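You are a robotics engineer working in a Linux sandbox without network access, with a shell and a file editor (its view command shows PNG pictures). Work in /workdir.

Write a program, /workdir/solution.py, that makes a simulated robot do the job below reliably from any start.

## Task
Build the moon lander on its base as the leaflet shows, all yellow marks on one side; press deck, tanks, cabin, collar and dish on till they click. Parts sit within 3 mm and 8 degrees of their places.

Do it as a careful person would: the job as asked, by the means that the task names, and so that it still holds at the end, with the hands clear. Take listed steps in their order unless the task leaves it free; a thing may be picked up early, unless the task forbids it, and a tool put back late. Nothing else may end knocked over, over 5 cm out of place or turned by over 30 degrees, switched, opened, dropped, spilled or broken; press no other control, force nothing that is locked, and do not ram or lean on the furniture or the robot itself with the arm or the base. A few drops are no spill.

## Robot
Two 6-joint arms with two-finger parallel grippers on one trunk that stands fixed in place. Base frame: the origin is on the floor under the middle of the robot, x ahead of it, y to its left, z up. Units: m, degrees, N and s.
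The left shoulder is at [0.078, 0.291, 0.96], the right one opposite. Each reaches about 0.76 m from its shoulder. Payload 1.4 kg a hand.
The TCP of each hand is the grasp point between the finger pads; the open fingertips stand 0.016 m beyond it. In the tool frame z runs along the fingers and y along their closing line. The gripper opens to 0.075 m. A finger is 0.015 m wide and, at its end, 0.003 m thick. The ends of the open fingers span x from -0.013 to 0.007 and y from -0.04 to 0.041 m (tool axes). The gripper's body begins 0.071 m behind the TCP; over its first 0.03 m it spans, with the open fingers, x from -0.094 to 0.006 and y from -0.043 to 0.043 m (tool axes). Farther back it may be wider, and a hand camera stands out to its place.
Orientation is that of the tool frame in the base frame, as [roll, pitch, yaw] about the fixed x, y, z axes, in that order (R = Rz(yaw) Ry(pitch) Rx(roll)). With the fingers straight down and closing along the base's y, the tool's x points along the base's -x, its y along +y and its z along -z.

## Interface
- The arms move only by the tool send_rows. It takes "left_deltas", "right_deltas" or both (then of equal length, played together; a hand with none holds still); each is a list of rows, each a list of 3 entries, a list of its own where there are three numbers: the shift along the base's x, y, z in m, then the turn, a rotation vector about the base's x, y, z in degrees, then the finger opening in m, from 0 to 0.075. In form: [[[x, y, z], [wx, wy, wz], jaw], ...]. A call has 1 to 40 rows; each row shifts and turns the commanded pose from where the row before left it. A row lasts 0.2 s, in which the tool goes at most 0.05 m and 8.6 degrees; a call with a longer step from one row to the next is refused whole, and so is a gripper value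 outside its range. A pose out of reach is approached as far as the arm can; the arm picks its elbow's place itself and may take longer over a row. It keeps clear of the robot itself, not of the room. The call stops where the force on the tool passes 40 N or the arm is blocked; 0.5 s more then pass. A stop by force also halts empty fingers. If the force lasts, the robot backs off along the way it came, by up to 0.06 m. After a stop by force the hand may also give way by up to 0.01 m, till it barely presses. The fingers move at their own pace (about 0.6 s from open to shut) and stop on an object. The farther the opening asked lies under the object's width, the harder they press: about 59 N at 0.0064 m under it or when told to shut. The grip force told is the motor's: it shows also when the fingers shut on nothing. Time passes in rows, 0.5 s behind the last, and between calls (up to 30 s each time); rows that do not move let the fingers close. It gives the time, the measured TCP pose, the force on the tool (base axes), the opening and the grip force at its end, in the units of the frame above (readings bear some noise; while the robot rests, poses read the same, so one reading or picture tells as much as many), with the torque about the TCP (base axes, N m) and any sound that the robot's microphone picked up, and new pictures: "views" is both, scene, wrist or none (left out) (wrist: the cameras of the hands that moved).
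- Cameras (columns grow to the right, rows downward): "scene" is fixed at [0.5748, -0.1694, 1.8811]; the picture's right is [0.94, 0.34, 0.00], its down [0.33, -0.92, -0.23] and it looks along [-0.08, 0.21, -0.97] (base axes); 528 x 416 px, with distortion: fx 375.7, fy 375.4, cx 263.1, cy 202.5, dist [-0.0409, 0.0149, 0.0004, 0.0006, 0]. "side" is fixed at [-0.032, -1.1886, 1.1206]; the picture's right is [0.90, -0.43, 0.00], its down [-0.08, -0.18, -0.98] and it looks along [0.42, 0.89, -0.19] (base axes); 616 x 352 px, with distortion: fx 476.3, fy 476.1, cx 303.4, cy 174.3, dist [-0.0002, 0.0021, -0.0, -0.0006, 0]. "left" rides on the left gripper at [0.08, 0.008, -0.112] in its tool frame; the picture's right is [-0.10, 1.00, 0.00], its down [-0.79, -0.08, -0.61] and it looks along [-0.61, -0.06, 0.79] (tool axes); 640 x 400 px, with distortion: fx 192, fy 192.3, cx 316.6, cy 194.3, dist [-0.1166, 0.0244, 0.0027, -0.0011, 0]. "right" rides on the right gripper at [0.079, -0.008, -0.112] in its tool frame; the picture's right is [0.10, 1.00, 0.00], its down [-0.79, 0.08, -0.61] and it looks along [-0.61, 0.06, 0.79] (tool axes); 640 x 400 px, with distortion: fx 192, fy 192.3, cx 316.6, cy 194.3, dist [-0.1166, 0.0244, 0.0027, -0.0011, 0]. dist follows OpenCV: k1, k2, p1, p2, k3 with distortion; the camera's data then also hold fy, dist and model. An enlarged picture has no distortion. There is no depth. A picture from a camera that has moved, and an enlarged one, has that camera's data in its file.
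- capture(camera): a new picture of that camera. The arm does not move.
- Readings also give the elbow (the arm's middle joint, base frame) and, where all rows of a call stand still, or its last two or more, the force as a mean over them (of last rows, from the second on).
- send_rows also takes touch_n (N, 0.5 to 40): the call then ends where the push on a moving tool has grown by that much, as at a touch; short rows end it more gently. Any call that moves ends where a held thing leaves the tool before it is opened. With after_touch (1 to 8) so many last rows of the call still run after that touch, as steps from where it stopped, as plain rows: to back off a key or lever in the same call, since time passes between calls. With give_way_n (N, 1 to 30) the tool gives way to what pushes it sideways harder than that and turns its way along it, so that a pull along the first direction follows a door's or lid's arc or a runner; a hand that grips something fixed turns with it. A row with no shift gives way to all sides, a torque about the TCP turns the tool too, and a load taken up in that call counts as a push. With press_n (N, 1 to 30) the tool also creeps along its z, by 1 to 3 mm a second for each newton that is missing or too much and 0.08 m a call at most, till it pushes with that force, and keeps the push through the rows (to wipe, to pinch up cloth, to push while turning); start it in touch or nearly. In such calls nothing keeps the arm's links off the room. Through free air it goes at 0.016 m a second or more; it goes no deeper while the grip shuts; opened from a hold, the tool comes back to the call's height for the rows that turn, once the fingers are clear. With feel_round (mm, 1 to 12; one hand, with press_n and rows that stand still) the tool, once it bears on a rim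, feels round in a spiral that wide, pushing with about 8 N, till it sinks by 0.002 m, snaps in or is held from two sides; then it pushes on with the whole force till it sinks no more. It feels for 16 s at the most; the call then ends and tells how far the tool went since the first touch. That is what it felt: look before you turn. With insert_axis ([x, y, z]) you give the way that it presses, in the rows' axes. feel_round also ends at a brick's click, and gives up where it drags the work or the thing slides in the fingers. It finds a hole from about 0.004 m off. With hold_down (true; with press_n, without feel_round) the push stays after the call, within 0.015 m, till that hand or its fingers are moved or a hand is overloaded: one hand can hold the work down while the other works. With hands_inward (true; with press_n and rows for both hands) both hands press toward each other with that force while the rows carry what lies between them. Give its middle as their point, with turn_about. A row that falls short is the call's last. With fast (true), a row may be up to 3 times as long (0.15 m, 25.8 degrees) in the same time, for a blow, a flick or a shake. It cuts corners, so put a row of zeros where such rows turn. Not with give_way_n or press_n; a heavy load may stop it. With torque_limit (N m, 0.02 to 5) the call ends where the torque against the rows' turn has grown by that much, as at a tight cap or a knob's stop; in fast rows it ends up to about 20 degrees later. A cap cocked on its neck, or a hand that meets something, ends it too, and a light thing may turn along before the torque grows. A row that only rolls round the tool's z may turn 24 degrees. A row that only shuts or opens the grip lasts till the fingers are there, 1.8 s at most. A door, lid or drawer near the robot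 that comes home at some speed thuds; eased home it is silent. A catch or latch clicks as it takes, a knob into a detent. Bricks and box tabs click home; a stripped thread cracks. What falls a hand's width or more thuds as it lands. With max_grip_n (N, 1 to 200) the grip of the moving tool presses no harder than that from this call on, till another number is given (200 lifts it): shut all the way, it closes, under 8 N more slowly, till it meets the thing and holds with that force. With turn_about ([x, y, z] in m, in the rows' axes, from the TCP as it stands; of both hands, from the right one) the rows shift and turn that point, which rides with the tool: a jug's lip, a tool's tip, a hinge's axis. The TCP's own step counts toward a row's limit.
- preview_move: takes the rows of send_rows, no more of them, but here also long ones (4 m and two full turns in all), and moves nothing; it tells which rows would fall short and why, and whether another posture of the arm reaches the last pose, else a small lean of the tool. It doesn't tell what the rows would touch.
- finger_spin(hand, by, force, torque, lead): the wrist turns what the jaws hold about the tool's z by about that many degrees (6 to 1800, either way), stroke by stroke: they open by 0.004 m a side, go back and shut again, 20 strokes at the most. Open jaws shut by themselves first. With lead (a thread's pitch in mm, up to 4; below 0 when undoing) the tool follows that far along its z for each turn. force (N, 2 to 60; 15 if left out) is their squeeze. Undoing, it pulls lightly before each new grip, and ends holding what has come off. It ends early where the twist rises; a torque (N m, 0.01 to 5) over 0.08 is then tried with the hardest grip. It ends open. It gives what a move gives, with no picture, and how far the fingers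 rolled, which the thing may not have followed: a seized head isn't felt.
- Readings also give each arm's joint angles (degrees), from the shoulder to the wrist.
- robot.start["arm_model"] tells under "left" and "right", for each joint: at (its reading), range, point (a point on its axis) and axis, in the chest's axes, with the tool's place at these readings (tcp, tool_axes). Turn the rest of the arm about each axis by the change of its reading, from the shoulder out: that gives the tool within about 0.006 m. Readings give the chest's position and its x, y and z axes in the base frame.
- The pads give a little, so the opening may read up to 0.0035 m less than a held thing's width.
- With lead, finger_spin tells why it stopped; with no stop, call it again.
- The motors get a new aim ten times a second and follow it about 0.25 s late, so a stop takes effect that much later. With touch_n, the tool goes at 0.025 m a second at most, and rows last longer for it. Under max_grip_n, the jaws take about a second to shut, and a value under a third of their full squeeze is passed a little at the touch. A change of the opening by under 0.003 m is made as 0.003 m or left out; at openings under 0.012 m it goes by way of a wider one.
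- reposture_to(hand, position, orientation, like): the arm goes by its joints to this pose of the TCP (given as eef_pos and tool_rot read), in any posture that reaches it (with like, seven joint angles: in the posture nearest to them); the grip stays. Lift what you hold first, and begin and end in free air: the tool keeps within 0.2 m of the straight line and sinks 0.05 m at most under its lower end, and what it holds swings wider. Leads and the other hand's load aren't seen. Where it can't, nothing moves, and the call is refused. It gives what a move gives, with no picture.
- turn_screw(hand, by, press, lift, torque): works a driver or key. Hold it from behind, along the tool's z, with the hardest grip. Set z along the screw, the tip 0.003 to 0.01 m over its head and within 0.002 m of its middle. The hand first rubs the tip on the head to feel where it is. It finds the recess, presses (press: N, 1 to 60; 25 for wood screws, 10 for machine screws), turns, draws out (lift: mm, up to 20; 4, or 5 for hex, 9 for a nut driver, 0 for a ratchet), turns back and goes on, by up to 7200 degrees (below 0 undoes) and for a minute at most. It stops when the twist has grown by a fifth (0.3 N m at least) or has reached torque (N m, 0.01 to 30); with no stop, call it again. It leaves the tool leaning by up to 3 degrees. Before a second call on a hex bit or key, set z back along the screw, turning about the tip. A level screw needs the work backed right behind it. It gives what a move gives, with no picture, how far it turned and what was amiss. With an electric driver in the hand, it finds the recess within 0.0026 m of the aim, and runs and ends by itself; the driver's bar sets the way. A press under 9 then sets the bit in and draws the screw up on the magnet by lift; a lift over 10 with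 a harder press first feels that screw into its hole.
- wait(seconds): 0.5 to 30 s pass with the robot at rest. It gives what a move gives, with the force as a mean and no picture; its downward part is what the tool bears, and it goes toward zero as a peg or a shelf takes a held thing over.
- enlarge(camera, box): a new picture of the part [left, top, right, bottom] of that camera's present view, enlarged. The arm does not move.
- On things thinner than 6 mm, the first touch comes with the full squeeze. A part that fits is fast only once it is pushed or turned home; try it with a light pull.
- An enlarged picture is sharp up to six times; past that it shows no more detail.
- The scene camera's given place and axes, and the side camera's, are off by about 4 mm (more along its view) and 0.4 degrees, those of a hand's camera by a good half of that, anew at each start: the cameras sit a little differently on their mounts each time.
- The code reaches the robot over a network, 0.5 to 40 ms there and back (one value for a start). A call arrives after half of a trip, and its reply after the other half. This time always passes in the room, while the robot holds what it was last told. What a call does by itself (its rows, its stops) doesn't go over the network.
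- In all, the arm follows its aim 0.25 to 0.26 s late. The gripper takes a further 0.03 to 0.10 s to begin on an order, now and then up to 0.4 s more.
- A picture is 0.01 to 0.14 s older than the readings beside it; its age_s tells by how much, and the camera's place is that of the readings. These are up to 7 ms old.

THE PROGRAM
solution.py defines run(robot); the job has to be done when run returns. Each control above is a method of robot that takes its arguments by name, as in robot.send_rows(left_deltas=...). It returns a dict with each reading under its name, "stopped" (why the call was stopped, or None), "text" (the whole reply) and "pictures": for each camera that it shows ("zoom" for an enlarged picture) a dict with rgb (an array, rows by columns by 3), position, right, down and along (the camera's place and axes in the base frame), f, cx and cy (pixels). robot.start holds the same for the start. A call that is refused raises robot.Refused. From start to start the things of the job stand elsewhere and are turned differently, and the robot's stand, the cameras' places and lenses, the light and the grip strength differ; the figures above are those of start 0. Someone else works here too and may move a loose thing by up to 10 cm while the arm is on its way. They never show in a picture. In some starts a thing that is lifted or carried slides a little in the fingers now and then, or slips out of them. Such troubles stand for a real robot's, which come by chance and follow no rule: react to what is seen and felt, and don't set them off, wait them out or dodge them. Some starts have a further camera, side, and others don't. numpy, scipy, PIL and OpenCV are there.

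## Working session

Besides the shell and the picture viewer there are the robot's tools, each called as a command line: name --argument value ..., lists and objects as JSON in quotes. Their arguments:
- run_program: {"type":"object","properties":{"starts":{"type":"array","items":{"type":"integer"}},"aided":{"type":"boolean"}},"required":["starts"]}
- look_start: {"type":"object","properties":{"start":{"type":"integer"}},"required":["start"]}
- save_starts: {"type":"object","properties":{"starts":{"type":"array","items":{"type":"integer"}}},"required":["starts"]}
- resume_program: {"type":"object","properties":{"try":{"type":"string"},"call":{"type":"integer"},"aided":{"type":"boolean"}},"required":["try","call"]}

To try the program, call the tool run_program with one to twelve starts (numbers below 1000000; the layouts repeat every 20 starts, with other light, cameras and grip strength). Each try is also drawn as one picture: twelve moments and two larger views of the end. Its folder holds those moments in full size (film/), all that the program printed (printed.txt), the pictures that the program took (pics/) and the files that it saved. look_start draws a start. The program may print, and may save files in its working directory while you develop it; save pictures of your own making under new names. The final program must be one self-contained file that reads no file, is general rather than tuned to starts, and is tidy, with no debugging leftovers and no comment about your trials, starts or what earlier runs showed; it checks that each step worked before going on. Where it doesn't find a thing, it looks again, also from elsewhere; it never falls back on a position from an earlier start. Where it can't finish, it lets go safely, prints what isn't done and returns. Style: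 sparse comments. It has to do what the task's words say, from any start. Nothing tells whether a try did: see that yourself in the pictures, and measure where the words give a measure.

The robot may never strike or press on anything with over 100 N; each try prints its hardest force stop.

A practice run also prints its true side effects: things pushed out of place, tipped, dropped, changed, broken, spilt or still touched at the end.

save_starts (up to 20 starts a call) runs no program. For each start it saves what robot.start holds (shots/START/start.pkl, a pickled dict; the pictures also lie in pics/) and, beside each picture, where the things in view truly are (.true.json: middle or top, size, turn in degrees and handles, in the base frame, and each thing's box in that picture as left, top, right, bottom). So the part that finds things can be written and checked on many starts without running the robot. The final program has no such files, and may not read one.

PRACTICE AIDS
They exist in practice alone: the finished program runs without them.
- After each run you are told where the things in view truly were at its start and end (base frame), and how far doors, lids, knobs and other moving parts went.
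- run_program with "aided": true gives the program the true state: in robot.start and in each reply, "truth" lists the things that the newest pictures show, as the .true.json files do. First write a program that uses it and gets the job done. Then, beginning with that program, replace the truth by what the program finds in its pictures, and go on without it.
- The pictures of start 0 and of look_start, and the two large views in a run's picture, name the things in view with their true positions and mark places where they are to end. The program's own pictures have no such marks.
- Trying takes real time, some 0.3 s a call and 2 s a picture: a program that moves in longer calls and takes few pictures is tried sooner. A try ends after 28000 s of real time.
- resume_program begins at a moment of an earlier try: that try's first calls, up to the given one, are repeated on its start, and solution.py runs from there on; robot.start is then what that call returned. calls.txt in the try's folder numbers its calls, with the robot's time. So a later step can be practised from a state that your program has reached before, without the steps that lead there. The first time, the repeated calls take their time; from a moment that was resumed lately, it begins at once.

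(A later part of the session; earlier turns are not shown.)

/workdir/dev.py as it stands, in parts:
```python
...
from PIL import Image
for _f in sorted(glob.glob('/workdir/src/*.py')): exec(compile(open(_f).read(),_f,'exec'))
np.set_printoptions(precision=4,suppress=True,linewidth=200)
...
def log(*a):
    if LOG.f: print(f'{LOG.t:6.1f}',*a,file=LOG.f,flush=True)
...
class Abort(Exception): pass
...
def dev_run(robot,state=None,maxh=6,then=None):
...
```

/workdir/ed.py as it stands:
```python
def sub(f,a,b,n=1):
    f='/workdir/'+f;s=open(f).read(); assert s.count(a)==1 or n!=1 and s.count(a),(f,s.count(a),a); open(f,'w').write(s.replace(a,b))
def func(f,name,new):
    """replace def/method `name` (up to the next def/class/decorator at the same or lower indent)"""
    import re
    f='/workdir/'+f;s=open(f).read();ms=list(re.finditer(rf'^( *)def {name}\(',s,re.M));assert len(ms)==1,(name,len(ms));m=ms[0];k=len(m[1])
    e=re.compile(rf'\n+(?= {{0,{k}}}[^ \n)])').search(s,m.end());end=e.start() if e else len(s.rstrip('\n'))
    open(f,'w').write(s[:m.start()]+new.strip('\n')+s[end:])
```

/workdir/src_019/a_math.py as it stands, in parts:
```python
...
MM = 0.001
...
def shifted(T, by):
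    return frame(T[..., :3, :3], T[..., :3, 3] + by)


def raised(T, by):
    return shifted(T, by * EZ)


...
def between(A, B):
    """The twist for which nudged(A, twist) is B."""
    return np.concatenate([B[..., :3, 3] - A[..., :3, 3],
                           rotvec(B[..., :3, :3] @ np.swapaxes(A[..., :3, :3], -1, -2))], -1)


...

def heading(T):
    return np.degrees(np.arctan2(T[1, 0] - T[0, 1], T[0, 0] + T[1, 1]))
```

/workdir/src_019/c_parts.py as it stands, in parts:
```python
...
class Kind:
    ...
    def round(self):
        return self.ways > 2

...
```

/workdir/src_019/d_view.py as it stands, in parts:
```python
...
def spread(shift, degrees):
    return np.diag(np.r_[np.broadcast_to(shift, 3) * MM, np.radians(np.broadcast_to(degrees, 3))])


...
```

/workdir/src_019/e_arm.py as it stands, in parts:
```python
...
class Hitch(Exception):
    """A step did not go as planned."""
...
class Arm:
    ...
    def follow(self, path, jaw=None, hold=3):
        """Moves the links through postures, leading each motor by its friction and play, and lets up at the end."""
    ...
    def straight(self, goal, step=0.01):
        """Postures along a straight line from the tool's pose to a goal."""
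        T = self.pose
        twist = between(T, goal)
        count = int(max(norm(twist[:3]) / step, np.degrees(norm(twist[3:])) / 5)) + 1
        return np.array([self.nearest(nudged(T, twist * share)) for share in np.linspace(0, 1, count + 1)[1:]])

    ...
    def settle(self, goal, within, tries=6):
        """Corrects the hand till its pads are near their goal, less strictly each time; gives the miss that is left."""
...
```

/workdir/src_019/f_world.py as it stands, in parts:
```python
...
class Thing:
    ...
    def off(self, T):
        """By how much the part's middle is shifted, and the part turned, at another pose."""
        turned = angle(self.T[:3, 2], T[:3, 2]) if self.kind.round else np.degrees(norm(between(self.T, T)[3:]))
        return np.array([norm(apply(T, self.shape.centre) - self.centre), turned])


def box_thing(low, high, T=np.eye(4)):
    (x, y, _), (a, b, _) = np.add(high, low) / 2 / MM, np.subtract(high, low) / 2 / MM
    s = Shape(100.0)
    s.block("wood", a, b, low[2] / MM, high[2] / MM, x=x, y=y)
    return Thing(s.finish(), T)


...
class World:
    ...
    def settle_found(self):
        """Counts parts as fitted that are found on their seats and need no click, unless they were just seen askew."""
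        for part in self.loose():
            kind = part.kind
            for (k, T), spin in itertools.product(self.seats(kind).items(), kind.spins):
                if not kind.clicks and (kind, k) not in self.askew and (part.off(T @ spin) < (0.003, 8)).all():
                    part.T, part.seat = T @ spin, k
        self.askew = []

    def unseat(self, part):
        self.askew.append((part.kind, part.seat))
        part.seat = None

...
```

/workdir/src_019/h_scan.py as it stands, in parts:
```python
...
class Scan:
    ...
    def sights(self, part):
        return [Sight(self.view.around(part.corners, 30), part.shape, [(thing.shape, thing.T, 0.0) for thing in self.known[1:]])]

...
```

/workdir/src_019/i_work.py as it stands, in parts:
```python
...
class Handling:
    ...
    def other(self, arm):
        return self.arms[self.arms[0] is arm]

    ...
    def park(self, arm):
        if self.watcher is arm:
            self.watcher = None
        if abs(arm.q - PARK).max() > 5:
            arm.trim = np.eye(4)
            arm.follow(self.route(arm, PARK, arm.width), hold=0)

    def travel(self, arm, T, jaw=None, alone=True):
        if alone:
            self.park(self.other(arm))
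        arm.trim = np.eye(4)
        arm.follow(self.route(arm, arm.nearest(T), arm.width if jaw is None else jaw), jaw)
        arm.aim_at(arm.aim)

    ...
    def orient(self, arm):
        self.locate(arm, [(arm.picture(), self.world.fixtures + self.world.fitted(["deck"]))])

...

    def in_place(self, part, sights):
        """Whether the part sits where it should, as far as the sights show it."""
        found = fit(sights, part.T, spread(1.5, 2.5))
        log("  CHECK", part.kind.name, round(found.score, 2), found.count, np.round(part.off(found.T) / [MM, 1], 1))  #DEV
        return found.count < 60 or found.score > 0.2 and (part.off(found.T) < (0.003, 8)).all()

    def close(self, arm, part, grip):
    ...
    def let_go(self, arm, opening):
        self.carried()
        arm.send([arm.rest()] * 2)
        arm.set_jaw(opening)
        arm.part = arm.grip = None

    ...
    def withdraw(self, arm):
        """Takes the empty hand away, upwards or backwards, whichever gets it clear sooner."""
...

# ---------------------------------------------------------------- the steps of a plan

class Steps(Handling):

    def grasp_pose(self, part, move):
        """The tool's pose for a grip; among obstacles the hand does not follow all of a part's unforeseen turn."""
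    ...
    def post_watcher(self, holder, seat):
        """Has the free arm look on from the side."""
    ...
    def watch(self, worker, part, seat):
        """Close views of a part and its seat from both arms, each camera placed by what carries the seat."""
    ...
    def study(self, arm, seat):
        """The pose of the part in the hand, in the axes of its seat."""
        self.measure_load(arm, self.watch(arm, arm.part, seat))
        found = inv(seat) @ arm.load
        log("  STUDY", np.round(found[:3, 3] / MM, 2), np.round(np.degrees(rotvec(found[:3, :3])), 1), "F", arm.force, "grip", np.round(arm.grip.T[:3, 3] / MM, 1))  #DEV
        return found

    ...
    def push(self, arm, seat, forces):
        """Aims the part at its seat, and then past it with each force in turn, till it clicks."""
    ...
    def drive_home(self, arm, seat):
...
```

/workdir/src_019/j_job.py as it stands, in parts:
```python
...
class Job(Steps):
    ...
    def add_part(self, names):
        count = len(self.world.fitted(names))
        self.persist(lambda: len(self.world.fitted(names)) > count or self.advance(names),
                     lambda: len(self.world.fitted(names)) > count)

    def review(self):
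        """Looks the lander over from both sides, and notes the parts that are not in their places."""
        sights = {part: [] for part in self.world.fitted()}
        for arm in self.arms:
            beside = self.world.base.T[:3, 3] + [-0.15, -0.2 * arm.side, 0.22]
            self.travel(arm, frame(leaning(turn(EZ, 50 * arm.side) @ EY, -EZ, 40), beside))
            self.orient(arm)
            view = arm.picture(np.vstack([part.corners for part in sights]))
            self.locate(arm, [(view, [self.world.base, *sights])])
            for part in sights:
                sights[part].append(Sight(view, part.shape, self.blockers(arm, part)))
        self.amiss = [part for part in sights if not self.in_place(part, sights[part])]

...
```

```bash
cd /workdir && cat > /tmp/e.py <<'EOF'
import sys;sys.path.insert(0,'/workdir')
from ed import *
func('src/i_work.py','in_place','''
    def misfit(self, part, sights):
        """How far a fitted part is shifted, turned, and turned about its peg, as far as the sights show it."""
        found = fit(sights, part.T, spread(1.5, 2.5))
        log("  CHECK", part.kind.name, round(found.score, 2), found.count, np.round(part.off(found.T) / [MM, 1], 1), np.round(np.degrees(between(part.T, found.T)[3:]), 1))  #DEV
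        if found.count < 60:
            return np.zeros(3)
        twist = 0 if part.kind.round else np.degrees(abs(between(part.T, found.T)[5]))
        return np.r_[part.off(found.T), twist] if found.score > 0.2 else np.full(3, np.inf)
''')
func('src/i_work.py','fit','''
    def straighten(self, arm, part, pose, grip):
        """Takes hold again of a part that has turned on its peg, and turns it back."""
        seat = part.T
        for goal in (shifted(pose, (arm.pose - pose)[:3, 3] / 2), pose):
            arm.follow(arm.straight(goal))
            arm.settle(goal, 0.0012)
        self.close(arm, part, grip)
        part.seat = None
        self.study(arm, seat)
        arm.settle(seat @ arm.grip.T, 0.002, 2)
        self.study(arm, seat)
        self.push(arm, seat, (4,))

    def release(self, part, move):
        """Lets go of a part on its seat, and makes sure that the fingers have not moved it."""
        arm = move.arm
        for tries_left in (2, 1, 0):
            pose, grip = arm.pose, arm.grip
            self.let_go(arm, move.opening)
            part.T, part.seat = move.T, move.seat
            self.withdraw(arm)
            if part.kind.clicks:
                return
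            shift, turned, twist = self.misfit(part, self.watch(arm, part, move.T))
            if twist < TWIST or twist > 15 or not tries_left:
                break
            log("NOTE straighten", round(twist, 1))  #DEV
            self.straighten(arm, part, pose, grip)
        if not in_place(shift, turned):
            self.world.unseat(part)
            raise Hitch(f"the {part.kind.name} did not stay on its seat")

    def fit(self, part, move):
        arm, kind, seat, clicks = move.arm, part.kind, move.T, self.robot.clicks
        self.travel(arm, raised(seat, kind.peg + 0.025) @ arm.grip.T)
        self.orient(arm)
        self.post_watcher(arm, seat)
        try:
            self.drive_home(arm, seat)
        except Hitch:
            if not (kind.clicks and self.robot.clicks > clicks):
                raise
        self.release(part, move)
        self.park(self.other(arm))
''')
sub('src/i_work.py','''# ---------------------------------------------------------------- the steps of a plan
''','''# ---------------------------------------------------------------- the steps of a plan

TWIST = 4.5

''')
sub('src/j_job.py','if not self.in_place(part, sights[part])]','if not in_place(*self.misfit(part, sights[part])[:2])]')
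sub('src/f_world.py','and (part.off(T @ spin) < (0.003, 8)).all():','and in_place(*part.off(T @ spin)):')
sub('src/f_world.py','''def box_thing(''','''def in_place(shift, degrees):
    return shift < 0.003 and degrees < 8


def box_thing(''')
sub('src/a_math.py','''

def heading(T):
    return np.degrees(np.arctan2(T[1, 0] - T[0, 1], T[0, 0] + T[1, 1]))
''','')
EOF
grep -n "heading(" src/*.py *.py | head; python /tmp/e.py; grep -h "CHECK" runs/019_*/out.txt | awk '{print $3}' | sort | uniq -c
cat > solution.py <<'EOF'
import sys;sys.path.insert(0,'/workdir')
import dev,os
from dev import *
def exp(job):
    dev.TWIST=-1
    job.add_part(('leg',))
    raise Abort()
def run(robot):
    t=robot.start['time_s']
    dev.dev_run(robot,state=('019_start47',486) if t>560 else ('019_start85',350),then=exp)
EOF
cat al.py c5.py
```

```text
src/a_math.py:91:def heading(T):
ds.py:13:    if os.environ.get('V'): print('   base',np.round(between(mat@frame(p=[.03,0,0]),w.base.T)*[1e3,1e3,1e3,57,57,57],1),'rack',np.round(between(mat@frame(p=[.115,-.27,0]),w.rack.T)*[1e3,1e3,1e3,57,57,57],1),'leaflet',[(np.round(c.T[:3,3]-mat[:3,3],3),round(heading(c.T)),round(c.shape.high[1]*2,2)) for c in w.clutter])
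ds.py:27:        bad=norm(e[:2])>5 or abs(e[2])>3 or abs(tilt-t['tilt'])>4 or (k in('deck','cabin','wing') and abs((heading(p.T)-heading(true_part(t).T)+180)%360-180)>5)
m1.py:15:    print(s,np.round([w,h,a]),Tm[:3,3],round(heading(Tm),2),round(f.score,2),[(np.round((inv(Tm)@x.T)[:2,3]*1e3,1),round(heading(inv(Tm)@x.T),1),round(x.score,2)) for x in (fb,fr)],np.round(v.T[:3,3],2),round(v.f[0]))
     14 bell
      7 cabin
      7 collar
      7 deck
      7 dish
     56 leg
     14 orange
     14 rover
     14 white
     28 wing
# al.py run [from to]: one line per move
import sys,glob,re
a,b=(float(v) for v in (sys.argv[2:4]+['0','1e9'][len(sys.argv[2:4]):]))
for f in sorted(glob.glob(f'/workdir/runs/{sys.argv[1]}*/out.txt')):
  print('##',f.split('/')[-2]);n=0;cur=''
  def flush():
    global cur,n
    if n: cur+=f' a{n}'
    n=0
  for l in open(f):
    l=re.sub(r' +',' ',l.strip()).replace('[ ','[').replace(' ]',']').replace('. ',' ').replace('.]',']')
    m=re.match(r'([\d.]+) (.*)',l)
    if not m:
        if 'Error' in l or l.startswith('dev.'): cur+='\n'+l
        continue
    t,l=float(m[1]),m[2]
    if not a<=t<=b: continue
    if l.startswith('=='):
        flush();w=l.split(' q ');g=re.findall(r'\[(.*?)\]',w[1]);x=w[0][3:].replace(' left',' L').replace(' right',' R').replace('hand over','HO').replace('set down','SD')
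        cur+=('\n' if ' pick' in x else ' |')+f'{t:.0f} '+(x if ' pick' in x else re.sub(r'^(\w+ tank|\w+) ','',x))+(f' z[{g[2]}] c{l.split()[-1]}' if ' fit' in x else '')
    elif l.startswith('miss'): n+=1
    elif l.startswith('NOTE sunk'): flush();w=l.split();cur+=f' s({w[4]},{w[6]},{w[8]})'
    elif l.startswith('pushed'): flush();cur+=' p'+l.split()[1]
    elif l.startswith('REPLY'): flush();cur+=' SNAP' if 'snap' in l else ' <'+l[6:].split('[')[-1][1:70]+'>'
    elif l.startswith('STUDY') and re.search(r'(p\d+|SNAP)$',cur) and not cur.endswith('p6'): cur+=' ='+re.findall(r'\[(.*?)\]',l)[0].replace(' ',',')
    elif l.startswith('CHECK'): flush();cur+=' C'+l[5:].replace(' ',',')
    elif l.startswith(('HITCH','NOTE','cpu')): flush();cur+=f'\n   {t:.0f} '+l.replace(' < advance < build','')[:150]
  flush();print(cur.strip())
import sys,glob,re
for f in sorted(sum((glob.glob(f'/workdir/runs/{r}*/out.txt') for r in sys.argv[1:]),[])):
    out=[]
    for l in open(f):
        l=re.sub(r' +',' ',l.strip()).replace('[ ','[').replace(' ]',']')
        if ' == ' in l: mv=l
        if 'STUDY' in l: st=l
        m=re.match(r'([\d.]+) CHECK (leg|wing|rover) ([\d.]+) (\d+) \[(.*) (.*)\]',l)
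        if m and st and float(m[6])>(2.5 if m[2]!='wing' else 5): print(f.split('/')[-2],m[1],m[2],m[5],m[6],'| before',re.findall(r'\[(.*?)\]',st)[1],'|',re.findall(r'grip (.*) call',mv)[0])
        if m: st=None
```

resume_program --try "019_start85" --call 350

```text
start 85: the program ran to its end; ended at 553 s after 70 calls; force stops 0; side effects: none; picture: runs/021_start85/film.png
truly, at the start (base frame, m): engine bell middle [0.465, 0.095, 0.766], turned -90.0 degrees; landing leg middle [0.482, -0.396, 0.758], turned -22.0 degrees; landing leg middle [0.611, -0.269, 0.758], turned 40.0 degrees; landing leg middle [0.543, -0.229, 0.758], turned -124.0 degrees; landing leg middle [0.625, -0.44, 0.754], turned 0.0 degrees; solar wing middle [0.434, -0.055, 0.756], turned 110.0 degrees; solar wing middle [0.456, -0.206, 0.756], turned -94.0 degrees; moon rover middle [0.457, -0.35, 0.758], turned -55.0 degrees; descent deck middle [0.635, 0.145, 0.774], turned -90.0 degrees; orange lander tank middle [0.672, 0.286, 0.763], turned 121.0 degrees; orange lander tank middle [0.542, 0.199, 0.763], turned 47.0 degrees; white lander tank middle [0.47, 0.447, 0.754], turned -161.0 degrees; white lander tank middle [0.436, 0.151, 0.763], turned 151.0 degrees; crew cabin middle [0.605, 0.389, 0.763], turned -153.0 degrees; docking collar middle [0.597, -0.336, 0.759], turned 125.0 degrees; dish antenna middle [0.58, -0.395, 0.761], turned -90.0 degrees
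truly, at the end (base frame, m): engine bell middle [0.6, -0.05, 0.79], turned -108.0 degrees; landing leg middle [0.651, 0.001, 0.799], turned 45.0 degrees; landing leg middle [0.549, 0.001, 0.799], turned 135.0 degrees; landing leg middle [0.55, -0.101, 0.799], turned -133.0 degrees; landing leg middle [0.625, -0.44, 0.754], turned 0.0 degrees; solar wing middle [0.434, -0.055, 0.756], turned 110.0 degrees; solar wing middle [0.456, -0.206, 0.756], turned -94.0 degrees; moon rover middle [0.523, -0.05, 0.774], turned -90.0 degrees; descent deck middle [0.6, -0.05, 0.833], turned -90.0 degrees; orange lander tank middle [0.672, 0.286, 0.763], turned 121.0 degrees; orange lander tank middle [0.542, 0.199, 0.763], turned 47.0 degrees; white lander tank middle [0.47, 0.447, 0.754], turned -161.0 degrees; white lander tank middle [0.436, 0.151, 0.763], turned 151.0 degrees; crew cabin middle [0.605, 0.389, 0.763], turned -153.0 degrees; docking collar middle [0.532, -0.294, 0.759], turned 127.0 degrees; dish antenna middle [0.58, -0.395, 0.761], turned -90.0 degrees
```

```bash
cd /workdir && grep -E "CHECK|STUDY|NOTE|HITCH|pushed|closed|settle|Error" runs/021_start85/out.txt | tail -45
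```

```text
 484.5   STUDY [ 2.58  2.72 39.08] [ 0.5 -0.4 -0.5] F [-1.4  0.6 -0.5] grip [ 6.9 -5.9 19.1]
 487.2   STUDY [ 0.71 -0.78 10.06] [-0.2  0.2 -0.3] F [-1.3  1.3 -1.3] grip [ 6.8 -5.8 19.1]
 489.5   STUDY [ 0.62 -0.7   9.94] [-0.4  0.2 -0. ] F [-4.5  3.6 -1.3] grip [ 6.9 -5.9 19.1]
 489.5   NOTE sunk 0 along -0.9 across 0.3 above 0.3 slide 0.48
 492.0   pushed 6 F [-1.   1.1  4.9]
 492.9   STUDY [ 0.25 -0.59 -0.31] [-1.4  0.2  1.1] F [-5.2  5.1  0.9] grip [ 6.7 -5.8 19.1]
 492.9   NOTE sunk 1 along -0.6 across -0.0 above -9.9 slide 0.48
 495.2   pushed 4 F [-2.   2.4  4.5]
 495.9   STUDY [ 0.18 -0.7  -0.46] [-1.6  0.2  1.4] F [-0.6  0.5  2.3] grip [ 6.8 -5.8 19.2]
 500.1   CHECK leg 0.69 588 [0.6 0.4] [ 0.4 -0.1 -0. ]
 500.1 NOTE straighten 0.0
 502.4   settle [ 0.9 -0.7  4.1] [-0.1 -0.2 -0. ]
 503.9   settle [ 0.2 -0.1  2.3] [ 0.1 -0.1 -0. ]
 505.6   settle [ 1.  -0.7  4. ] [-0.1 -0.2 -0. ]
 507.4   settle [ 2.4 -2.3  6.3] [-0.6 -0.7 -0.1]
 508.9   settle [ 2.4 -2.2  5.1] [-0.5 -0.5 -0.1]
 510.6   settle [ 2.5 -2.2  6.3] [-0.5 -0.5  0. ]
 512.2   settle [-0.4  0.7 -0.3] [ 0.3  0.1 -0.1]
 514.1   settle [ 0.   0.1 -1.6] [-0.2 -0.   0.3]
 515.6   settle [ 0.2  0.  -1.1] [-0.2 -0.   0.3]
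 516.8   closed on 19.1 of 20.2
 516.8   STUDY [-0.37 -0.49 -0.54] [-1.3  0.1  1.9] F [-3.7  4.3  0.5] grip [ 6.3 -5.3 20.7]
 516.8   settle [-0.1 -0.4  0.6] [-1.  -0.9 -1.9]
 518.6   settle [-0.2 -0.1 -0.4] [-0.5 -0.3  0. ]
 518.6   STUDY [-0.02  0.27  0.01] [-0.1 -0.1 -1.2] F [ 0.9 -1.5 -0.5] grip [ 6.5 -5.3 20.9]
 520.9   pushed 4 F [-0.5  0.9  3.8]
 525.4   CHECK leg 0.7 591 [0.5 1.7] [ 0.2 -0.2 -1.7]
 525.4 NOTE straighten 1.7
 527.7   settle [ 0.2 -0.1  1.7] [-0.2 -0.3 -0. ]
 529.2   settle [ 0.6 -0.8  2.6] [-0.3 -0.3 -0. ]
 530.8   settle [ 0.6 -0.7  2.2] [-0.3 -0.2 -0. ]
 532.3   settle [-2.9  2.8 -8.1] [ 0.7  0.6 -0.1]
 533.9   settle [-2.3  2.1 -5.2] [0.3 0.3 0. ]
 535.5   settle [-0.4  0.3  1.2] [-0.1 -0.1 -0. ]
 537.6   settle [-3.1  2.6  1.4] [ 0.7  0.7 -0.1]
 539.1   settle [-0.5 -0.  -1.3] [ 0.1  0.2 -0.1]
 540.3   closed on 19.1 of 20.2
 540.3   STUDY [-0.34 -0.38 -0.65] [-0.9 -0.1  0.1] F [-0.1 -0.7  0.6] grip [ 6.3 -5.4 19.3]
 540.3   settle [-0.1 -0.4  0.7] [-0.6 -0.7 -0.1]
 540.3   STUDY [-0.19 -0.45 -0.7 ] [-0.7  0.1 -0. ] F [-0.1 -0.7  0.6] grip [ 6.1 -5.2 19.3]
 542.9   pushed 4 F [-1.7  2.2  4.2]
 545.7   NOTE withdraw [16. 13. 12.] [3.1 3.1 3.1]
 547.4   CHECK leg 0.66 598 [1.  2.1] [ 0.3 -0.1  2.1]
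 552.5 NOTE aborted
```

```bash
cd /workdir && cat build.py src/b_shape.py src/h_find.py src/h_scan.py
```

```text
import glob,re,sys
out=[]
for f in sorted(glob.glob('/workdir/src/*.py')):
    out+=[l for l in open(f).read().rstrip('\n').split('\n') if not l.rstrip().endswith('#DEV')]
open(sys.argv[1] if len(sys.argv)>1 else '/workdir/solution.py','w').write('\n'.join(out)+'\n')


# ---------------------------------------------------------------- shapes

def ring(r, z, n=24, x=0, y=0, phase=0.0):
    a = (np.arange(n) + phase) * 2 * np.pi / n
    return np.stack([x + r * np.cos(a), y + r * np.sin(a), np.full(n, float(z))], 1)


def rect(a, b, z, x=0, y=0, cut=0):
    """Outline with half sides a and b, and corners cut off by cut."""
    quarter = [(a, b - cut), (a - cut, b)] if cut else [(a, b)]
    half = quarter + [(-u, v) for u, v in quarter[::-1]]
    return np.array([(x + u, y + v, z) for u, v in half + [(-u, -v) for u, v in half]], float)


def spun(outline, degrees):
    return outline @ turn(EZ, degrees).T


class Solid:
    """A convex body through a stack of outlines."""

    def __init__(self, rings):
        self.rings = rings
        after = np.roll(rings, -1, 1)
        self.sides = unit(np.cross(after[1:] - rings[:-1], rings[1:] - after[:-1]))
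        self.caps = unit(np.cross(rings, after).sum(1)[[0, -1]]) * [[-1], [1]]
        self.normals = np.vstack([self.sides.reshape(-1, 3), self.caps])
        self.corners = rings.reshape(-1, 3)
        self.offsets = (self.corners @ self.normals.T).max(0)
        self.centre = (self.corners.min(0) + self.corners.max(0)) / 2
        self.radius = norm(self.corners - self.centre).max()

    def distance(self, points):
        return (points @ self.normals.T - self.offsets).max(-1)

    def entry(self, eye, rays, grow=0.0):
        """After what multiple of each ray from the eye it enters the body; infinite if it passes by."""
        to, length = self.centre - eye, norm(rays)
        entry = np.full(len(rays), np.inf)
        near = np.flatnonzero(to @ to - np.maximum(rays @ to / length, 0) ** 2 < (self.radius + abs(grow)) ** 2)
        if len(near):
            slope = rays[near] @ self.normals.T
            t = (self.offsets + grow - self.normals @ eye) / np.where(abs(slope) < 1e-12, 1e-12, slope)
            enter = np.where(slope <= -1e-12, t, 0).max(1, initial=0)
            entry[near] = np.where(enter < np.where(slope > -1e-12, t, np.inf).min(1), enter, np.inf)
        return entry


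class Shape:
    """Convex bodies and painted lines, given in mm, with points along every edge that a camera may see."""
    OUTLINE, CREASE, RIDGE = range(3)

    def __init__(self, step=1.0):
        self.step, self.solids, self.colours, self.lines, self.patches, self.bands = step, [], [], [], [], []

    def loft(self, colour, *rings, creases=True):
        solid = Solid(np.array(rings) * MM)
        R, S = solid.rings, solid.sides
        faces = np.concatenate([np.broadcast_to(solid.caps[0], S[:1].shape), S,
                                np.broadcast_to(solid.caps[1], S[:1].shape)])
        for a, b, m, n in ((R, np.roll(R, -1, 1), faces[:-1], faces[1:]), (R[:-1], R[1:], np.roll(S, 1, 1), S)):
            a, b, m, n = (v.reshape(-1, 3) for v in (a, b, m, n))
            self.lines.append((a, b, m, n, (np.sum(m * n, 1) < 0.84) * creases))
        self.solids.append(solid)
        self.colours.append(colour)

    def lathe(self, colour, *profile, n=24, **where):
        self.loft(colour, *(ring(r, z, n, **where) for r, z in profile))

    def block(self, colour, a, b, z0, z1, x=0, y=0, cut=0, chamfer=0, spin=0):
        rings = [rect(a, b, z0, x, y, cut), rect(a, b, z1 - chamfer * 1.5, x, y, cut)]
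        rings += [rect(a - chamfer, b - chamfer, z1, x, y, cut)] if chamfer else []
        self.loft(colour, *(spun(r, spin) for r in rings))

    def rod(self, colour, r, a, b, n=12):
        R = swing(EZ, unit(np.subtract(b, a)))
        self.loft(colour, ring(r, 0, n) @ R.T + a, ring(r, 0, n) @ R.T + b)

    def mark(self, outline, facing=None, colour=None, kind=CREASE, closed=True):
        """A line on a surface; with a colour, the outline of a patch."""
        a, b = outline * MM, np.roll(outline, -1, 0) * MM
        if not closed:
            a, b = a[:-1], b[:-1]
        n = unit((a + b) * [1, 1, 0]) if facing is None else np.tile(unit(facing), (len(a), 1))
        self.lines.append((a, b, n, n, np.full(len(a), kind)))
        if colour:
            self.patches.append((colour, a, n[0]))

    def band(self, colour, r, low, high):
        self.mark(ring(r, low))
        self.mark(ring(r, high))
        self.bands.append((colour, low * MM, high * MM))

    def finish(self):
        a, b, m, n, kind = (np.concatenate(v) for v in zip(*self.lines))
        count = np.ceil(norm(b - a) / (self.step * MM)).astype(int).clip(1)
        k = np.repeat(np.arange(len(a)), count)
        part = (np.arange(len(k)) - (np.cumsum(count) - count)[k] + 0.5) / count[k]
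        self.points = a[k] + (b - a)[k] * part[:, None]
        self.spans = (b - a)[k] / count[k, None]
        self.face_a, self.face_b, self.kind = m[k], n[k], kind[k]
        self.lot = (np.arange(len(k)) * 0.6180339887) % 1
        self.corners = np.vstack([s.corners for s in self.solids])
        self.low, self.high = self.corners.min(0), self.corners.max(0)
        self.centre = (self.low + self.high) / 2
        self.radius = norm(self.corners - self.centre).max()
        self.dev = (a, b, k, part)  #DEV
        return self

    def sample(self, count):
        return self.points[self.lot < count / len(self.lot)]

    def hides(self, eye, points, grow):
        hidden = np.zeros(len(points), bool)
        rays, to = unit(points - eye), self.centre - eye
        near = np.flatnonzero(norm(to - np.maximum(rays @ to, 0)[:, None] * rays) < self.radius + abs(grow))
        if len(near):
            hidden[near] = np.any([s.entry(eye, points[near] - eye, grow) < 1 for s in self.solids], 0)
        return hidden

    def cast(self, eye, rays):
        """Where the rays from the eye meet the shape, as multiples of them, and its colour there."""
        entries = np.array([s.entry(eye, rays) for s in self.solids])
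        depth, colours = entries.min(0), np.array(self.colours, object)[entries.argmin(0)]
        points = eye + rays * np.minimum(depth, 9)[:, None]
        for colour, low, high in self.bands:
            colours[(low < points[:, 2]) & (points[:, 2] < high)] = colour
        for colour, outline, facing in self.patches:
            inward = np.cross(facing, np.roll(outline, -1, 0) - outline)
            sides = points @ inward.T - (outline * inward).sum(1)
            colours[(abs((points - outline[0]) @ facing) < MM) & (abs(np.sign(sides).sum(1)) == len(outline))] = colour
        return depth, colours

    def distance(self, points):
        return np.min([s.distance(points) for s in self.solids], 0)


# ---------------------------------------------------------------- finding things from above

GRAIN = 0.6 * MM
SURVEYED = np.array([[-0.23, -0.58], [0.31, 0.58]])


def largest(mask):
    count, labels, stats, _ = cv2.connectedComponentsWithStats(mask.astype(np.uint8))
    return labels == (1 + stats[1:, 4].argmax() if count > 1 else -1)


def find_mat(view):
    """The pose of the mat, from its colour; its length tells how far away it lies."""
    r, g, b = view.blurred(1.0).transpose(2, 0, 1)
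    teal = ((g - r > 0.2) & (b - r > 0.15) & (b - g < 0.22)).astype(np.uint8)
    rows, columns = np.nonzero(largest(cv2.morphologyEx(teal, cv2.MORPH_OPEN, np.ones((3, 3)))))
    if len(rows) < 2000:
        raise Hitch("the mat is not in view")
    eye = view.T[:3, 3]
    points = view.on_plane(np.c_[columns, rows], eye[2] - 1) - eye
    middle, sides, yaw = cv2.minAreaRect((points[:, :2] / MM).astype(np.float32))
    yaw = (yaw + 90 * (sides[0] > sides[1]) + 90) % 180 - 90
    T = frame(turn(EZ, yaw), eye + np.r_[middle, -1000] * 2 * MAT.high[1] / max(sides))
    return fit([Sight(view, MAT)], T, spread([8, 8, 15], 1.5)[:, [0, 1, 2, 5]]).T


def overview(robot, camera, wide, mat):
    """A sharp picture of the mat and its surroundings as from straight above, pieced together from close views."""
    (x0, y0), (x1, y1) = SURVEYED
    size = (np.array([y1 - y0, x1 - x0]) // GRAIN).astype(int)
    x, y, height = apply(inv(mat), wide.T[:3, 3])
    picture = dict(rgb=np.zeros((size[1], size[0], 3), np.uint8), position=wide.T[:3, 3], f=height / GRAIN,
                   right=-mat[:3, 1], down=-mat[:3, 0], along=-mat[:3, 2], cx=(y1 - y) / GRAIN, cy=(x1 - x) / GRAIN)
    whole, done = View(picture), np.zeros(size[::-1], np.uint8)
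    pixels = np.stack(np.meshgrid(np.arange(16, size[0], 32), np.arange(16, size[1], 32)), -1)
    grid, free = whole.on_plane(pixels, mat[2, 3]), np.ones(pixels.shape[:2], bool)
    for shape, T, grow in wide.riders:
        free &= ~shape.hides(inv(T)[:3, 3], apply(inv(wide.T @ T), grid), grow + 0.004).reshape(free.shape)
    wanted = wide.pixels(grid[free.ravel()])
    wanted, tile = wanted[wide.inside(wanted, 1)], np.round(wide.size / 4.6)
    while len(wanted):
        row = wanted[wanted[:, 1] < wanted[:, 1].min() + tile[1] - 10]
        corner = np.floor([row[:, 0].min() - 5, row[:, 1].min() - 5]).clip(0, wide.size - tile)
        last = np.where(corner + tile < wide.size, corner + tile - 4, wide.size)
        wanted = wanted[(wanted >= last).any(1) | (wanted < corner).any(1)]
        close = View(robot("enlarge", camera=camera, box=[int(v) for v in np.r_[corner, corner + tile]])["pictures"]["zoom"])
        (left, top), (right, bottom) = corner.astype(int), (corner + tile).astype(int)
        exposed = cv2.convertScaleAbs(close.rgb, alpha=wide.rgb[top:bottom, left:right].mean() / close.rgb.mean())
        warp = whole.matrix @ whole.T[:3, :3].T @ wide.T[:3, :3] @ np.linalg.inv(close.matrix)
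        inner = cv2.distanceTransform(np.pad(np.ones(close.size[::-1] - 2, np.uint8), 1), cv2.DIST_C, 3).clip(0, 255)
        inner, rgb = (cv2.warpPerspective(image, warp, size.tolist()) for image in (inner.astype(np.uint8), exposed))
        whole.rgb[inner > done], done = rgb[inner > done], np.maximum(inner, done)
    whole.rgb[cv2.resize(free.astype(np.uint8), size.tolist()) == 0] = 0
    whole.T = fit([Sight(whole, MAT, [], mat)], whole.T, spread(6, 0.4)).T
    return whole


# Ranges of brightness, red less green and blue less green, in logarithms, once the light is allowed for.
PALETTE = {
    "table": [(-1.0, 0.5, 0.27, 0.37, -0.23, -0.12)],
    "mat": [(-1.1, 0.25, -0.5, -0.14, 0.1, 0.22)],
    "label": [(0.2, 0.8, 0.1, 0.25, -0.22, 0.08), (-2.0, 0.2, 0.05, 0.28, -0.25, 0.1)],
    "moon": [(-0.5, 0.38, 0.15, 0.21, 0.01, 0.06)],
    "wood": [(-1.3, 0.5, 0.22, 0.46, -0.46, -0.18)],
    "white": [(-0.2, 1.2, 0.07, 0.21, -0.04, 0.15), (-0.9, 0.1, -0.02, 0.24, -0.1, 0.13)],
    "cream": [(-0.7, 0.9, 0.13, 0.25, -0.11, 0.03)],
    "grey": [(-0.3, 0.6, 0.1, 0.17, 0.08, 0.14)],
    "chrome": [(-2.5, 1.2, -0.08, 0.24, -0.06, 0.2), (-2.5, -0.3, -0.55, 0.4, -0.25, 0.22)],
    "dark": [(-2.5, -0.1, -0.08, 0.21, 0.02, 0.2), (-2.5, -0.8, -0.55, 0.22, -0.04, 0.25)],
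    "gold": [(-2.0, 0.7, -0.3, 0.55, -1.8, -0.42), (-2.0, -0.7, -0.35, 0.2, -0.5, -0.15)],
    "yellow": [(-0.9, 0.6, 0.12, 0.45, -1.9, -0.6)],
    "orange": [(-1.6, 0.3, 0.6, 1.15, -1.3, -0.25)],
    "red": [(-0.8, 0.3, 0.75, 1.45, -0.1, 0.1)],
    "copper": [(-2.0, 0.3, 0.42, 0.56, -0.42, -0.16), (-2.0, -0.7, 0.2, 0.56, -0.42, -0.1)],
    "blue": [(-1.0, 1.2, -0.2, 0.16, 0.25, 0.95), (0.4, 1.2, 0.0, 0.16, 0.1, 0.3)]}
COLOURS = list(PALETTE)
MAT_TONE, TABLE_TONE = np.array([[-0.185, -0.315, 0.175], [0.185, 0.315, -0.175]], np.float32)
OUTLOOKS = np.array([turn(EZ, 137.508 * k) @ [np.sqrt(1 - z * z), 0, z] for k, z in enumerate(np.linspace(-1, 1, 130))])


def likeness(tones, colour):
    ranges = np.array(PALETTE[colour], np.float32)
    off = [np.maximum(np.maximum(r[::2] - tones, tones - r[1::2]), 0) * np.float32([7, 32, 32]) for r in ranges]
    return np.exp(-np.min([np.einsum("...c,...c", d, d) for d in off], 0))


def grown(mask, by):
    return cv2.dilate(mask.astype(np.uint8), cv2.getStructuringElement(cv2.MORPH_ELLIPSE, (2 * by + 1,) * 2)) > 0


def filled(mask):
    hull = cv2.convexHull(np.argwhere(mask)[:, ::-1].astype(np.int32)) if mask.any() else np.zeros((1, 2), np.int32)
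    return cv2.fillConvexPoly(np.zeros(mask.shape, np.uint8), hull, 1) > 0


@functools.cache
def looks(shape, count=48):
    """For each outlook, points of the surface that show, their colours, and the area of the whole.
    Small patches of colour get more than their share of the points."""
    step, out = min(shape.radius / 16, 0.0018), []
    grid = np.stack(np.meshgrid(*[np.arange(-shape.radius, shape.radius, step)] * 2, [-1]), -1).reshape(-1, 3)
    for outlook in OUTLOOKS:
        eye, rays = shape.centre + outlook, grid @ swing(EZ, outlook).T
        depth, colours = shape.cast(eye, rays)
        hit = np.flatnonzero(np.isfinite(depth))
        codes = np.array([COLOURS.index(c) for c in colours[hit]])
        order = np.argsort(codes, kind="stable")
        share = np.cumsum(np.bincount(codes)[codes[order]] ** -0.4)
        k = order[np.searchsorted(share, (np.arange(count) + np.arange(count) * 0.618 % 1) / count * share[-1])]
        out.append((outlook + rays[hit[k]] * depth[hit[k], None], codes[k], len(hit) * step ** 2))
    return [np.array(v) for v in zip(*out)]


def attitudes(kind):
    """Sets of orientations in which to look for a thing: one for each way it usually lies, and one for all others."""
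    sets = [turn(EZ, np.arange(0, 360, 360 if kind.round and R[2, 2] > 0.99 else 8)) @ R for R in kind.rests]
    if kind.round:
        return sets + [np.array([swing(EZ, up) for up in OUTLOOKS])]
    yaws = turn(EZ, np.arange(0, 360, 18))
    return sets + [np.vstack([yaws @ swing(up, EZ) for up in OUTLOOKS])] * bool(kind.seats)


def at_rest(kind, R):
    """What would point up, in the thing's own axes, in the nearest of the ways in which it usually lies."""
    up, ups = R[..., None, 2, :], np.array([rest[2] for rest in kind.rests])
    if kind.round:
        ups = unit(up * [1, 1, 0]) * norm(ups[:, :2])[:, None] + ups * EZ
    ups = np.broadcast_to(ups, up.shape[:-2] + ups.shape[-2:])
    return np.take_along_axis(ups, angle(up, ups).argmin(-1)[..., None, None], -2)[..., 0, :]


def unrest(kind, R):
    return angle(R[..., 2, :], at_rest(kind, R))


def levelled(part):
    R = swing(part.T[:3, :3] @ at_rest(part.kind, part.T[:3, :3]), EZ) @ part.T[:3, :3]
    return frame(R, part.centre - R @ part.shape.centre)


class Scan:
    """A view from above, with the evidence at each pixel that a part of each colour lies there."""

    def __init__(self, view, world, known, doubted=()):
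        self.view, self.world, self.known, self.doubted = view, world, list(known), doubted
        self.small = small = view.halved()
        image = np.log(cv2.GaussianBlur(small.rgb.astype(np.float32), (0, 0), 0.5) + 5)
        tones = np.dstack([image.mean(2), image[..., 0] - image[..., 1], image[..., 2] - image[..., 1]])
        self.depth, codes = np.full(tones.shape[:2], np.inf), np.zeros(tones.shape[:2], int)
        for thing in known:
            at, depth, colours = self.rendered(thing)
            nearer = depth < self.depth[at]
            self.depth[at], codes[at] = np.where(nearer, depth, self.depth[at]), np.where(nearer, colours, codes[at])
        shown = ~grown(small.rgb.max(2) == 0, 2)
        tones -= np.median(tones[shown & (codes == COLOURS.index("mat"))], 0) - MAT_TONE
        table = (likeness(tones, "table") > 0.5) & (codes == 0)
        if table.sum() > 1000:
            tones -= (np.median(tones[table], 0) - TABLE_TONE) / 2
        tones[(small.rgb > 248).sum(2) > 1] = 0.8, 0.14, 0.07
        self.like = np.array([likeness(tones, colour) for colour in COLOURS])
        self.plain = np.max([self.like[k] * grown(codes == k, 2) for k in np.unique(codes)], 0)
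        lit = (self.like[:2].max(0) > 0.5) & (tones[..., 0] > -0.35)
        floor = (lit.sum(1) < 0.4 * shown.sum(1)) & ~np.logical_or.accumulate((codes > 0).any(1)[::-1])[::-1]
        floor = np.convolve(floor, np.ones(9), "same") > 6
        self.top, self.open = ~np.logical_or.accumulate(floor)[:, None] & shown, shown
        border = grown(cv2.Canny((codes + 20 * self.top).astype(np.uint8) * 6, 1, 1), 2)
        self.plain[border] = cv2.morphologyEx(self.plain, cv2.MORPH_CLOSE, np.ones((3, 3)))[border]
        cover = self.depth < small.T[2, 3] - world.mat.T[2, 3] - 0.02
        against = (1 - self.like) * (0.4 + 0.6 * self.plain) * np.where(cover, 0.15, 1).astype(np.float32)
        self.evidence = np.where(self.top, self.like * (1 - self.plain) - against, 0.8 * self.like - 0.5)
        self.shut(~shown)
        self.leaflet = self.shut_leaflet()

    def shut(self, mask):
        self.open &= ~mask
        self.evidence[:, mask], self.blurs = -0.15, {}

    def rendered(self, thing):
        """The pixels that a thing covers, how far below the camera it is there, and its colours."""
        view = self.small
        uv = view.pixels(thing.corners)
        low, high = (np.clip(v, 0, view.size).astype(int) for v in (uv.min(0), uv.max(0) + 2))
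        rows, columns = np.mgrid[low[1]:high[1], low[0]:high[0]].reshape(2, -1)
        rays, T = view.rays(np.c_[columns, rows]), inv(thing.T) @ view.T
        depth, colours = thing.shape.cast(T[:3, 3], rays / rays[:, 2:] @ T[:3, :3].T)
        hit = np.isfinite(depth)
        return (rows[hit], columns[hit]), depth[hit], np.array([COLOURS.index(c) for c in colours[hit]], int)

    def claim(self, part):
        mask = np.zeros(self.open.shape, bool)
        mask[self.rendered(part)[0]] = True
        self.shut(grown(mask, 1))
        self.known.append(part)

    def blobs(self, colours, least):
        """Patches of these colours that nothing explains."""
        mask = self.evidence[colours].max(0) > 0.4
        count, labels = cv2.connectedComponents(grown(cv2.medianBlur(mask.astype(np.uint8), 3), 4).astype(np.uint8))
        sizes = np.bincount(labels[mask], minlength=count) * (2 * GRAIN) ** 2
        return [(labels == k) & mask for k in range(1, count) if sizes[k] > least]

    def merit(self, kind, R, centres, blur):
        """How well the colours fit a part in each orientation R, for each of the points that go with it."""
        if blur not in self.blurs:
            self.blurs[blur] = np.array([cv2.GaussianBlur(e, (0, 0), blur) for e in self.evidence])
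        view, (_, height, width) = self.small, self.evidence.shape
        middle = centres.mean(-2)
        outlook = (np.einsum("nji,nj->ni", R, view.T[:3, 3] - middle * np.ones((len(R), 1))) @ OUTLOOKS.T).argmax(1)
        points, codes, area = (v[outlook] for v in looks(kind.shape))
        anchor = view.pixels(middle)[..., None, :]
        pixels = np.rint(view.pixels(middle[..., None, :] + points @ R.transpose(0, 2, 1))).astype(np.int32)
        index = (codes * height + pixels[..., 1]) * width + pixels[..., 0]
        shifts = np.rint(view.pixels(centres) - anchor).astype(np.int32) @ [1, width]
        shifts = np.broadcast_to(shifts, (len(R), shifts.shape[-1]))
        means = [self.blurs[blur].take(index[k:k + 60, None] + shifts[k:k + 60, :, None], mode="clip").mean(2)
                 for k in range(0, len(R), 60)]
        size = np.sqrt(area / looks(kind.shape)[2].mean())
        return np.vstack(means) * size[:, None]

    def guesses(self, kind, blob, R):
        """The poses near the orientations R, all unlike, that fit the colours of a blob best, each with its merit."""
        rng, shape = np.random.default_rng(0), kind.shape
        step = int(np.clip(shape.radius / (20 * GRAIN), 2, 5))
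        pixels = np.argwhere(grown(blob, int(shape.radius / (10 * GRAIN)))[::step, ::step])[:, ::-1] * step
        below = self.depth[blob]
        level = self.view.T[2, 3] - np.median(below) if np.isfinite(below).mean() > 0.5 else self.world.mat.T[2, 3]
        centres = self.small.on_plane(pixels, level + 0.4 * shape.radius)
        merit = self.merit(kind, R, centres, 0.75 * step)
        tilt = 0.12 * (unrest(kind, R).max() > 1)
        best = np.argsort(-merit.max(1))[:45]
        R, centres = R[best], centres[merit[best].argmax(1)]
        for size in (1, 1, 0.7, 0.7, 0.5, 0.5, 0.3, 0.3):
            twist = rng.normal(size=(len(R), 24, 6)) * size * [0.002, 0.002, 0, tilt, tilt, 0.09] * rng.random((len(R), 24, 1))
            twist[:, 0] = 0
            T = nudged(frame(R, centres)[:, None], twist)
            merit = self.merit(kind, T[..., :3, :3].reshape(-1, 3, 3), T[..., :3, 3].reshape(-1, 1, 3), 1.0).reshape(len(R), -1)
            T = T[np.arange(len(R)), merit.argmax(1)]
            R, centres = T[:, :3, :3], T[:, :3, 3]
        chosen, axes = [], [2] if kind.round else [0, 1, 2]
        for k in np.argsort(-merit.max(1)):
            if all(angle(R[k].T[axes], U[:3, :3].T[axes]).max() > 16 + 12 * kind.round or norm(apply(U, shape.centre) - centres[k]) > 0.008
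                   for _, U in chosen):
                chosen.append((merit[k].max(), frame(R[k], centres[k] - R[k] @ shape.centre)))
        return chosen[:8 if kind.round else 5]

    def grounded(self, kind, T):
        """The pose moved along the line of sight onto a free seat, or else to the lowest place that has room for the part."""
        centre, points = apply(T, kind.shape.centre), apply(T, kind.shape.sample(200))
        ray = self.view.T[:3, 3] - centre
        for seat, spin in itertools.product(self.world.seats(kind).values(), kind.spins[:1 if kind.round else 2]):
            seated = Thing(kind.shape, seat @ spin, kind)
            there = shifted(T, ray * (seated.centre - centre)[2] / ray[2])
            if (seated.off(there) < (0.007, 15)).all():
                return there
        points -= 0.002 * unit((points - points.mean(0)) * [1, 1, 0])
        rises = self.world.mat.T[2, 3] + MAT.low[2] - points[:, 2].min() + np.arange(0, 0.13, 0.0005)
        shifts = rises[:, None] * ray / ray[2]
        fixed = [thing for thing in self.known if not thing.kind or thing.seat is not None]
        give = [0.0002 if thing.shape in (MAT, BASE) else 0.003 for thing in fixed]
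        free = (gaps(points + shifts[:, None], np.zeros(len(points)), fixed, 0.001) + give).min(1) > 0
        return shifted(T, shifts[free.argmax()])

    def oddity(self, part):
        """How unlikely it is that a part lies as it does: legs lean on things, and others tip down over edges."""
        tilt = unrest(part.kind, part.T[:3, :3])
        if tilt < 0.1 or part.kind.name == "leg":
            return min(tilt / 60, 0.08)
        level = self.grounded(part.kind, levelled(part))
        raised = (part.centre - apply(level, part.shape.centre))[2]
        return min(tilt / 15, 0.06 if tilt < 45 and raised < 0.0005 else 0.35) + np.clip(60 * raised, 0, 0.1)

    def sights(self, part):
        return [Sight(self.view.around(part.corners, 30), part.shape, [(thing.shape, thing.T, 0.0) for thing in self.known[1:]])]

    def judged(self, kind, T, tilt):
        """The part fitted to the picture near a pose, with a score from its edges and colours."""
        T = self.grounded(kind, T)
        part = Thing(kind.shape, T, kind)
        found = fit(self.sights(part), T, hinged(T, frame(p=part.centre), [2, 2, 0.3], [tilt, tilt, 8]), 2)
        part.T = self.grounded(kind, found.T)
        at, depth, codes = self.rendered(part)
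        shows = self.open[at] & (depth < self.depth[at] + 0.004)
        mask = np.zeros(self.open.shape, bool)
        mask[at] = True
        missed = self.evidence[:, grown(mask, 5) & ~grown(mask, 1) & self.top].max(0, initial=0).sum()
        colour = (self.evidence[codes, *at][shows].sum() - 0.7 * missed) / max(shows.sum(), 0.5 * len(shows), 1)
        odd = self.oddity(part) + 0.3 * sum(was.kind is kind and (was.off(part.T) < (0.012, 25)).all() for was in self.doubted)
        part.why = found.score, colour, odd  #DEV
        return found.score + colour - odd, part

    def best_of(self, kind, guesses):
        top = max(merit for merit, _ in guesses)
        poses = [T for merit, T in guesses if merit > 0.65 * top]
        if kind.ways == 1 and kind.name != "leg":
            poses += [max(guesses, key=lambda guess: guess[0])[1] @ HALF_TURN]
        fits = [self.judged(kind, T, 6.0 if unrest(kind, T[:3, :3]) > 0.1 else 0.001) for T in poses]
        for _, part in sorted(fits, key=lambda pair: -pair[0])[:2 * bool(kind.seats)]:
            fits += [self.judged(kind, part.T, 14.0), self.judged(kind, levelled(part), 0.001)]
        for sc, q in fits * bool(os.environ.get("W")): log("      ", round(sc, 2), np.round(q.why, 2), np.round(q.T[2, :3], 2), np.round(q.centre, 3))  #DEV
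        return max(fits, key=lambda pair: pair[0])

    def shut_leaflet(self):
        """Shuts out the card that leans behind the mat, and gives the room that it takes."""
        mat = self.world.mat.T
        white = self.evidence[[COLOURS.index("white"), COLOURS.index("cream")]].max(0) > 0.3
        rows, columns = np.nonzero(white)
        white[rows, columns] = apply(inv(mat), self.small.on_plane(np.c_[columns, rows], mat[2, 3]))[:, 0] > MAT.high[0] + 0.01
        card = largest(white)
        if card.any(0).sum() * 2 * GRAIN < 0.15:
            return []
        self.shut(grown(filled(card), 3))
        hull = cv2.approxPolyDP(cv2.convexHull(np.argwhere(card)[:, ::-1].astype(np.int32)), 2, True)[:, 0]
        hull = self.small.on_plane(hull, mat[2, 3] + MAT.low[2])
        a, b = max(zip(hull, np.roll(hull, 1, 0)), key=lambda ends: min(abs((ends[0] - ends[1])[1]), 0.12) - (ends[0] + ends[1])[0] / 4)
        along = unit(b - a) * np.sign((b - a)[1])
        T = frame(np.stack([np.cross(along, EZ), along, EZ], 1) @ turn(EY, 30), (a + b) / 2)
        return [box_thing((0, -norm(b - a) / 2 - 0.01, 0), (0.03, norm(b - a) / 2 + 0.01, 0.28), T)]

    def find(self, kind, count):
        """Up to so many things of a kind."""
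        _, codes, area = looks(kind.shape)
        colours = np.flatnonzero(np.bincount(codes.ravel()) > 0.08 * codes.size)
        found, guesses, fits = [], {}, {}
        while len(found) < count:
            merits = {}
            for blob in self.blobs(colours, 0.2 * np.median(area)):
                key = np.flatnonzero(blob).tobytes()
                if key not in guesses:
                    guesses[key] = [guess for R in attitudes(kind) for guess in self.guesses(kind, blob, R)]
                merits[key] = max(merit for merit, _ in guesses[key])
            score, part = 0, None
            for key in sorted(merits, key=merits.get, reverse=True)[:6]:
                if merits[key] > max(0.5 * max(merits.values()), 0.05) and score < 1.55:
                    fits[key] = fits.get(key) or self.best_of(kind, guesses[key])
                    score, part = max((score, part), fits[key], key=lambda pair: pair[0])
            log("  found", kind.name, round(score, 2), part and np.round(part.why, 2), np.round(list(merits.values()), 2), [round(float(fits[k][0]), 2) for k in merits if k in fits])  #DEV
            if score < 0.85:
                break
            part.score = score  #DEV
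            if kind.marked and reversed_marks(self.sights(part), part.T):
                part.T = part.T @ HALF_TURN
            found.append(part)
            self.claim(part)
            fits = {key: pair for key, pair in fits.items() if norm(pair[1].centre - part.centre) > 2 * kind.shape.radius}
        return found
```

```bash
cd /workdir && python al.py 019_start74 600 800 | cut -c1-400; grep -n -B3 -A12 "HITCH" runs/019_start74/out.txt | grep -v "fit#" | cut -c1-250 | head -60
```

```text
## 019_start74
p4 =0.2,-0.08,-0.26 C,leg,0.69,561,[0.7,1.9]
   620 NOTE base 0.88 [0.2 0.5 0 -0 0 0.3]
   620 NOTE survey 9 loose []
   642 NOTE base 0.85 [0.1 0.5 0 -0 0 0]
   642 NOTE survey 9 loose []
   662 NOTE base 0.84 [0.2 0.4 0 -0 -0 0.9]
   662 NOTE survey 9 loose []
   680 NOTE base 0.82 [0.2 0.3 0 0 -0 -1]
   680 NOTE survey 9 loose []
   680 HITCH next_move < advance < <lambda> < persist there is no way on with the leg
   698 NOTE base 0.84 [0.1 0 0 -0 -0 0.3]
   698 NOTE survey 10 loose [('leg', 1.03)]
698 leg pick R 11.4 |735 SD R 9.6
751 leg pick L 4.7 |775 fit L 0.0 z[-0 -0.8 -0.6] c616 a2
668- 679.8   NOTE base 0.82 [ 0.2  0.3  0.   0.  -0.  -1. ]
669- 679.8   found leg 0.61 [0.33 0.28 0.  ] [ 0.13  0.05  0.5  -0.06  0.08  0.09  0.55 -0.08  0.48 -0.05  0.57  0.42  0.63  0.57  0.44 -0.06] [0.49, 0.12, 0.16, 0.61, 0.53, 0.57]
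670- 679.8 NOTE survey 9 loose []
671: 679.8 HITCH next_move < advance < <lambda> < persist there is no way on with the leg
672- 695.2   follow right step [  0.03   2.32 -10.59   8.24   0.01   0.03] miss [-0.01 -0.2  -0.02 -0.3  -0.03  0.01]
673- 695.2   route right spare 2.0 rows 9 [0. 0.] [0. 0.]
674- 698.0   follow right step [-27.44 -24.5   32.3    0.75  21.91  39.4 ] miss [ 0.63 -0.07 -0.45  0.32 -0.44 -0.42]
677- 698.0   NOTE base 0.84 [ 0.1  0.   0.  -0.  -0.   0.3]
678- 698.0   found cabin 1.63 [0.75 0.88 0.  ] [ 0.92  0.16 -0.19 -0.25] [1.63]
679- 698.0   found wing 1.83 [0.86 0.96 0.  ] [0.57 1.13 0.22 0.19 0.19 1.24] [1.83]
680- 698.0   found wing 1.66 [0.82 0.84 0.  ] [0.57 1.13 0.22 0.19 0.19] [1.66]
681- 698.0   found dish 1.79 [0.85 0.94 0.  ] [-0.15 -0.13  1.07  0.75  0.76  0.35  0.37] [1.79]
682- 698.0   found orange tank 1.55 [0.76 0.79 0.  ] [-0.31 -0.31 -0.05 -0.09 -0.23  0.83  0.83 -0.09 -0.3  -0.31 -0.3 ] [1.55]
683- 698.0   found orange tank 1.61 [0.78 0.83 0.  ] [-0.31 -0.31 -0.05 -0.09 -0.23  0.83 -0.09 -0.3  -0.31 -0.3 ] [1.61]
```

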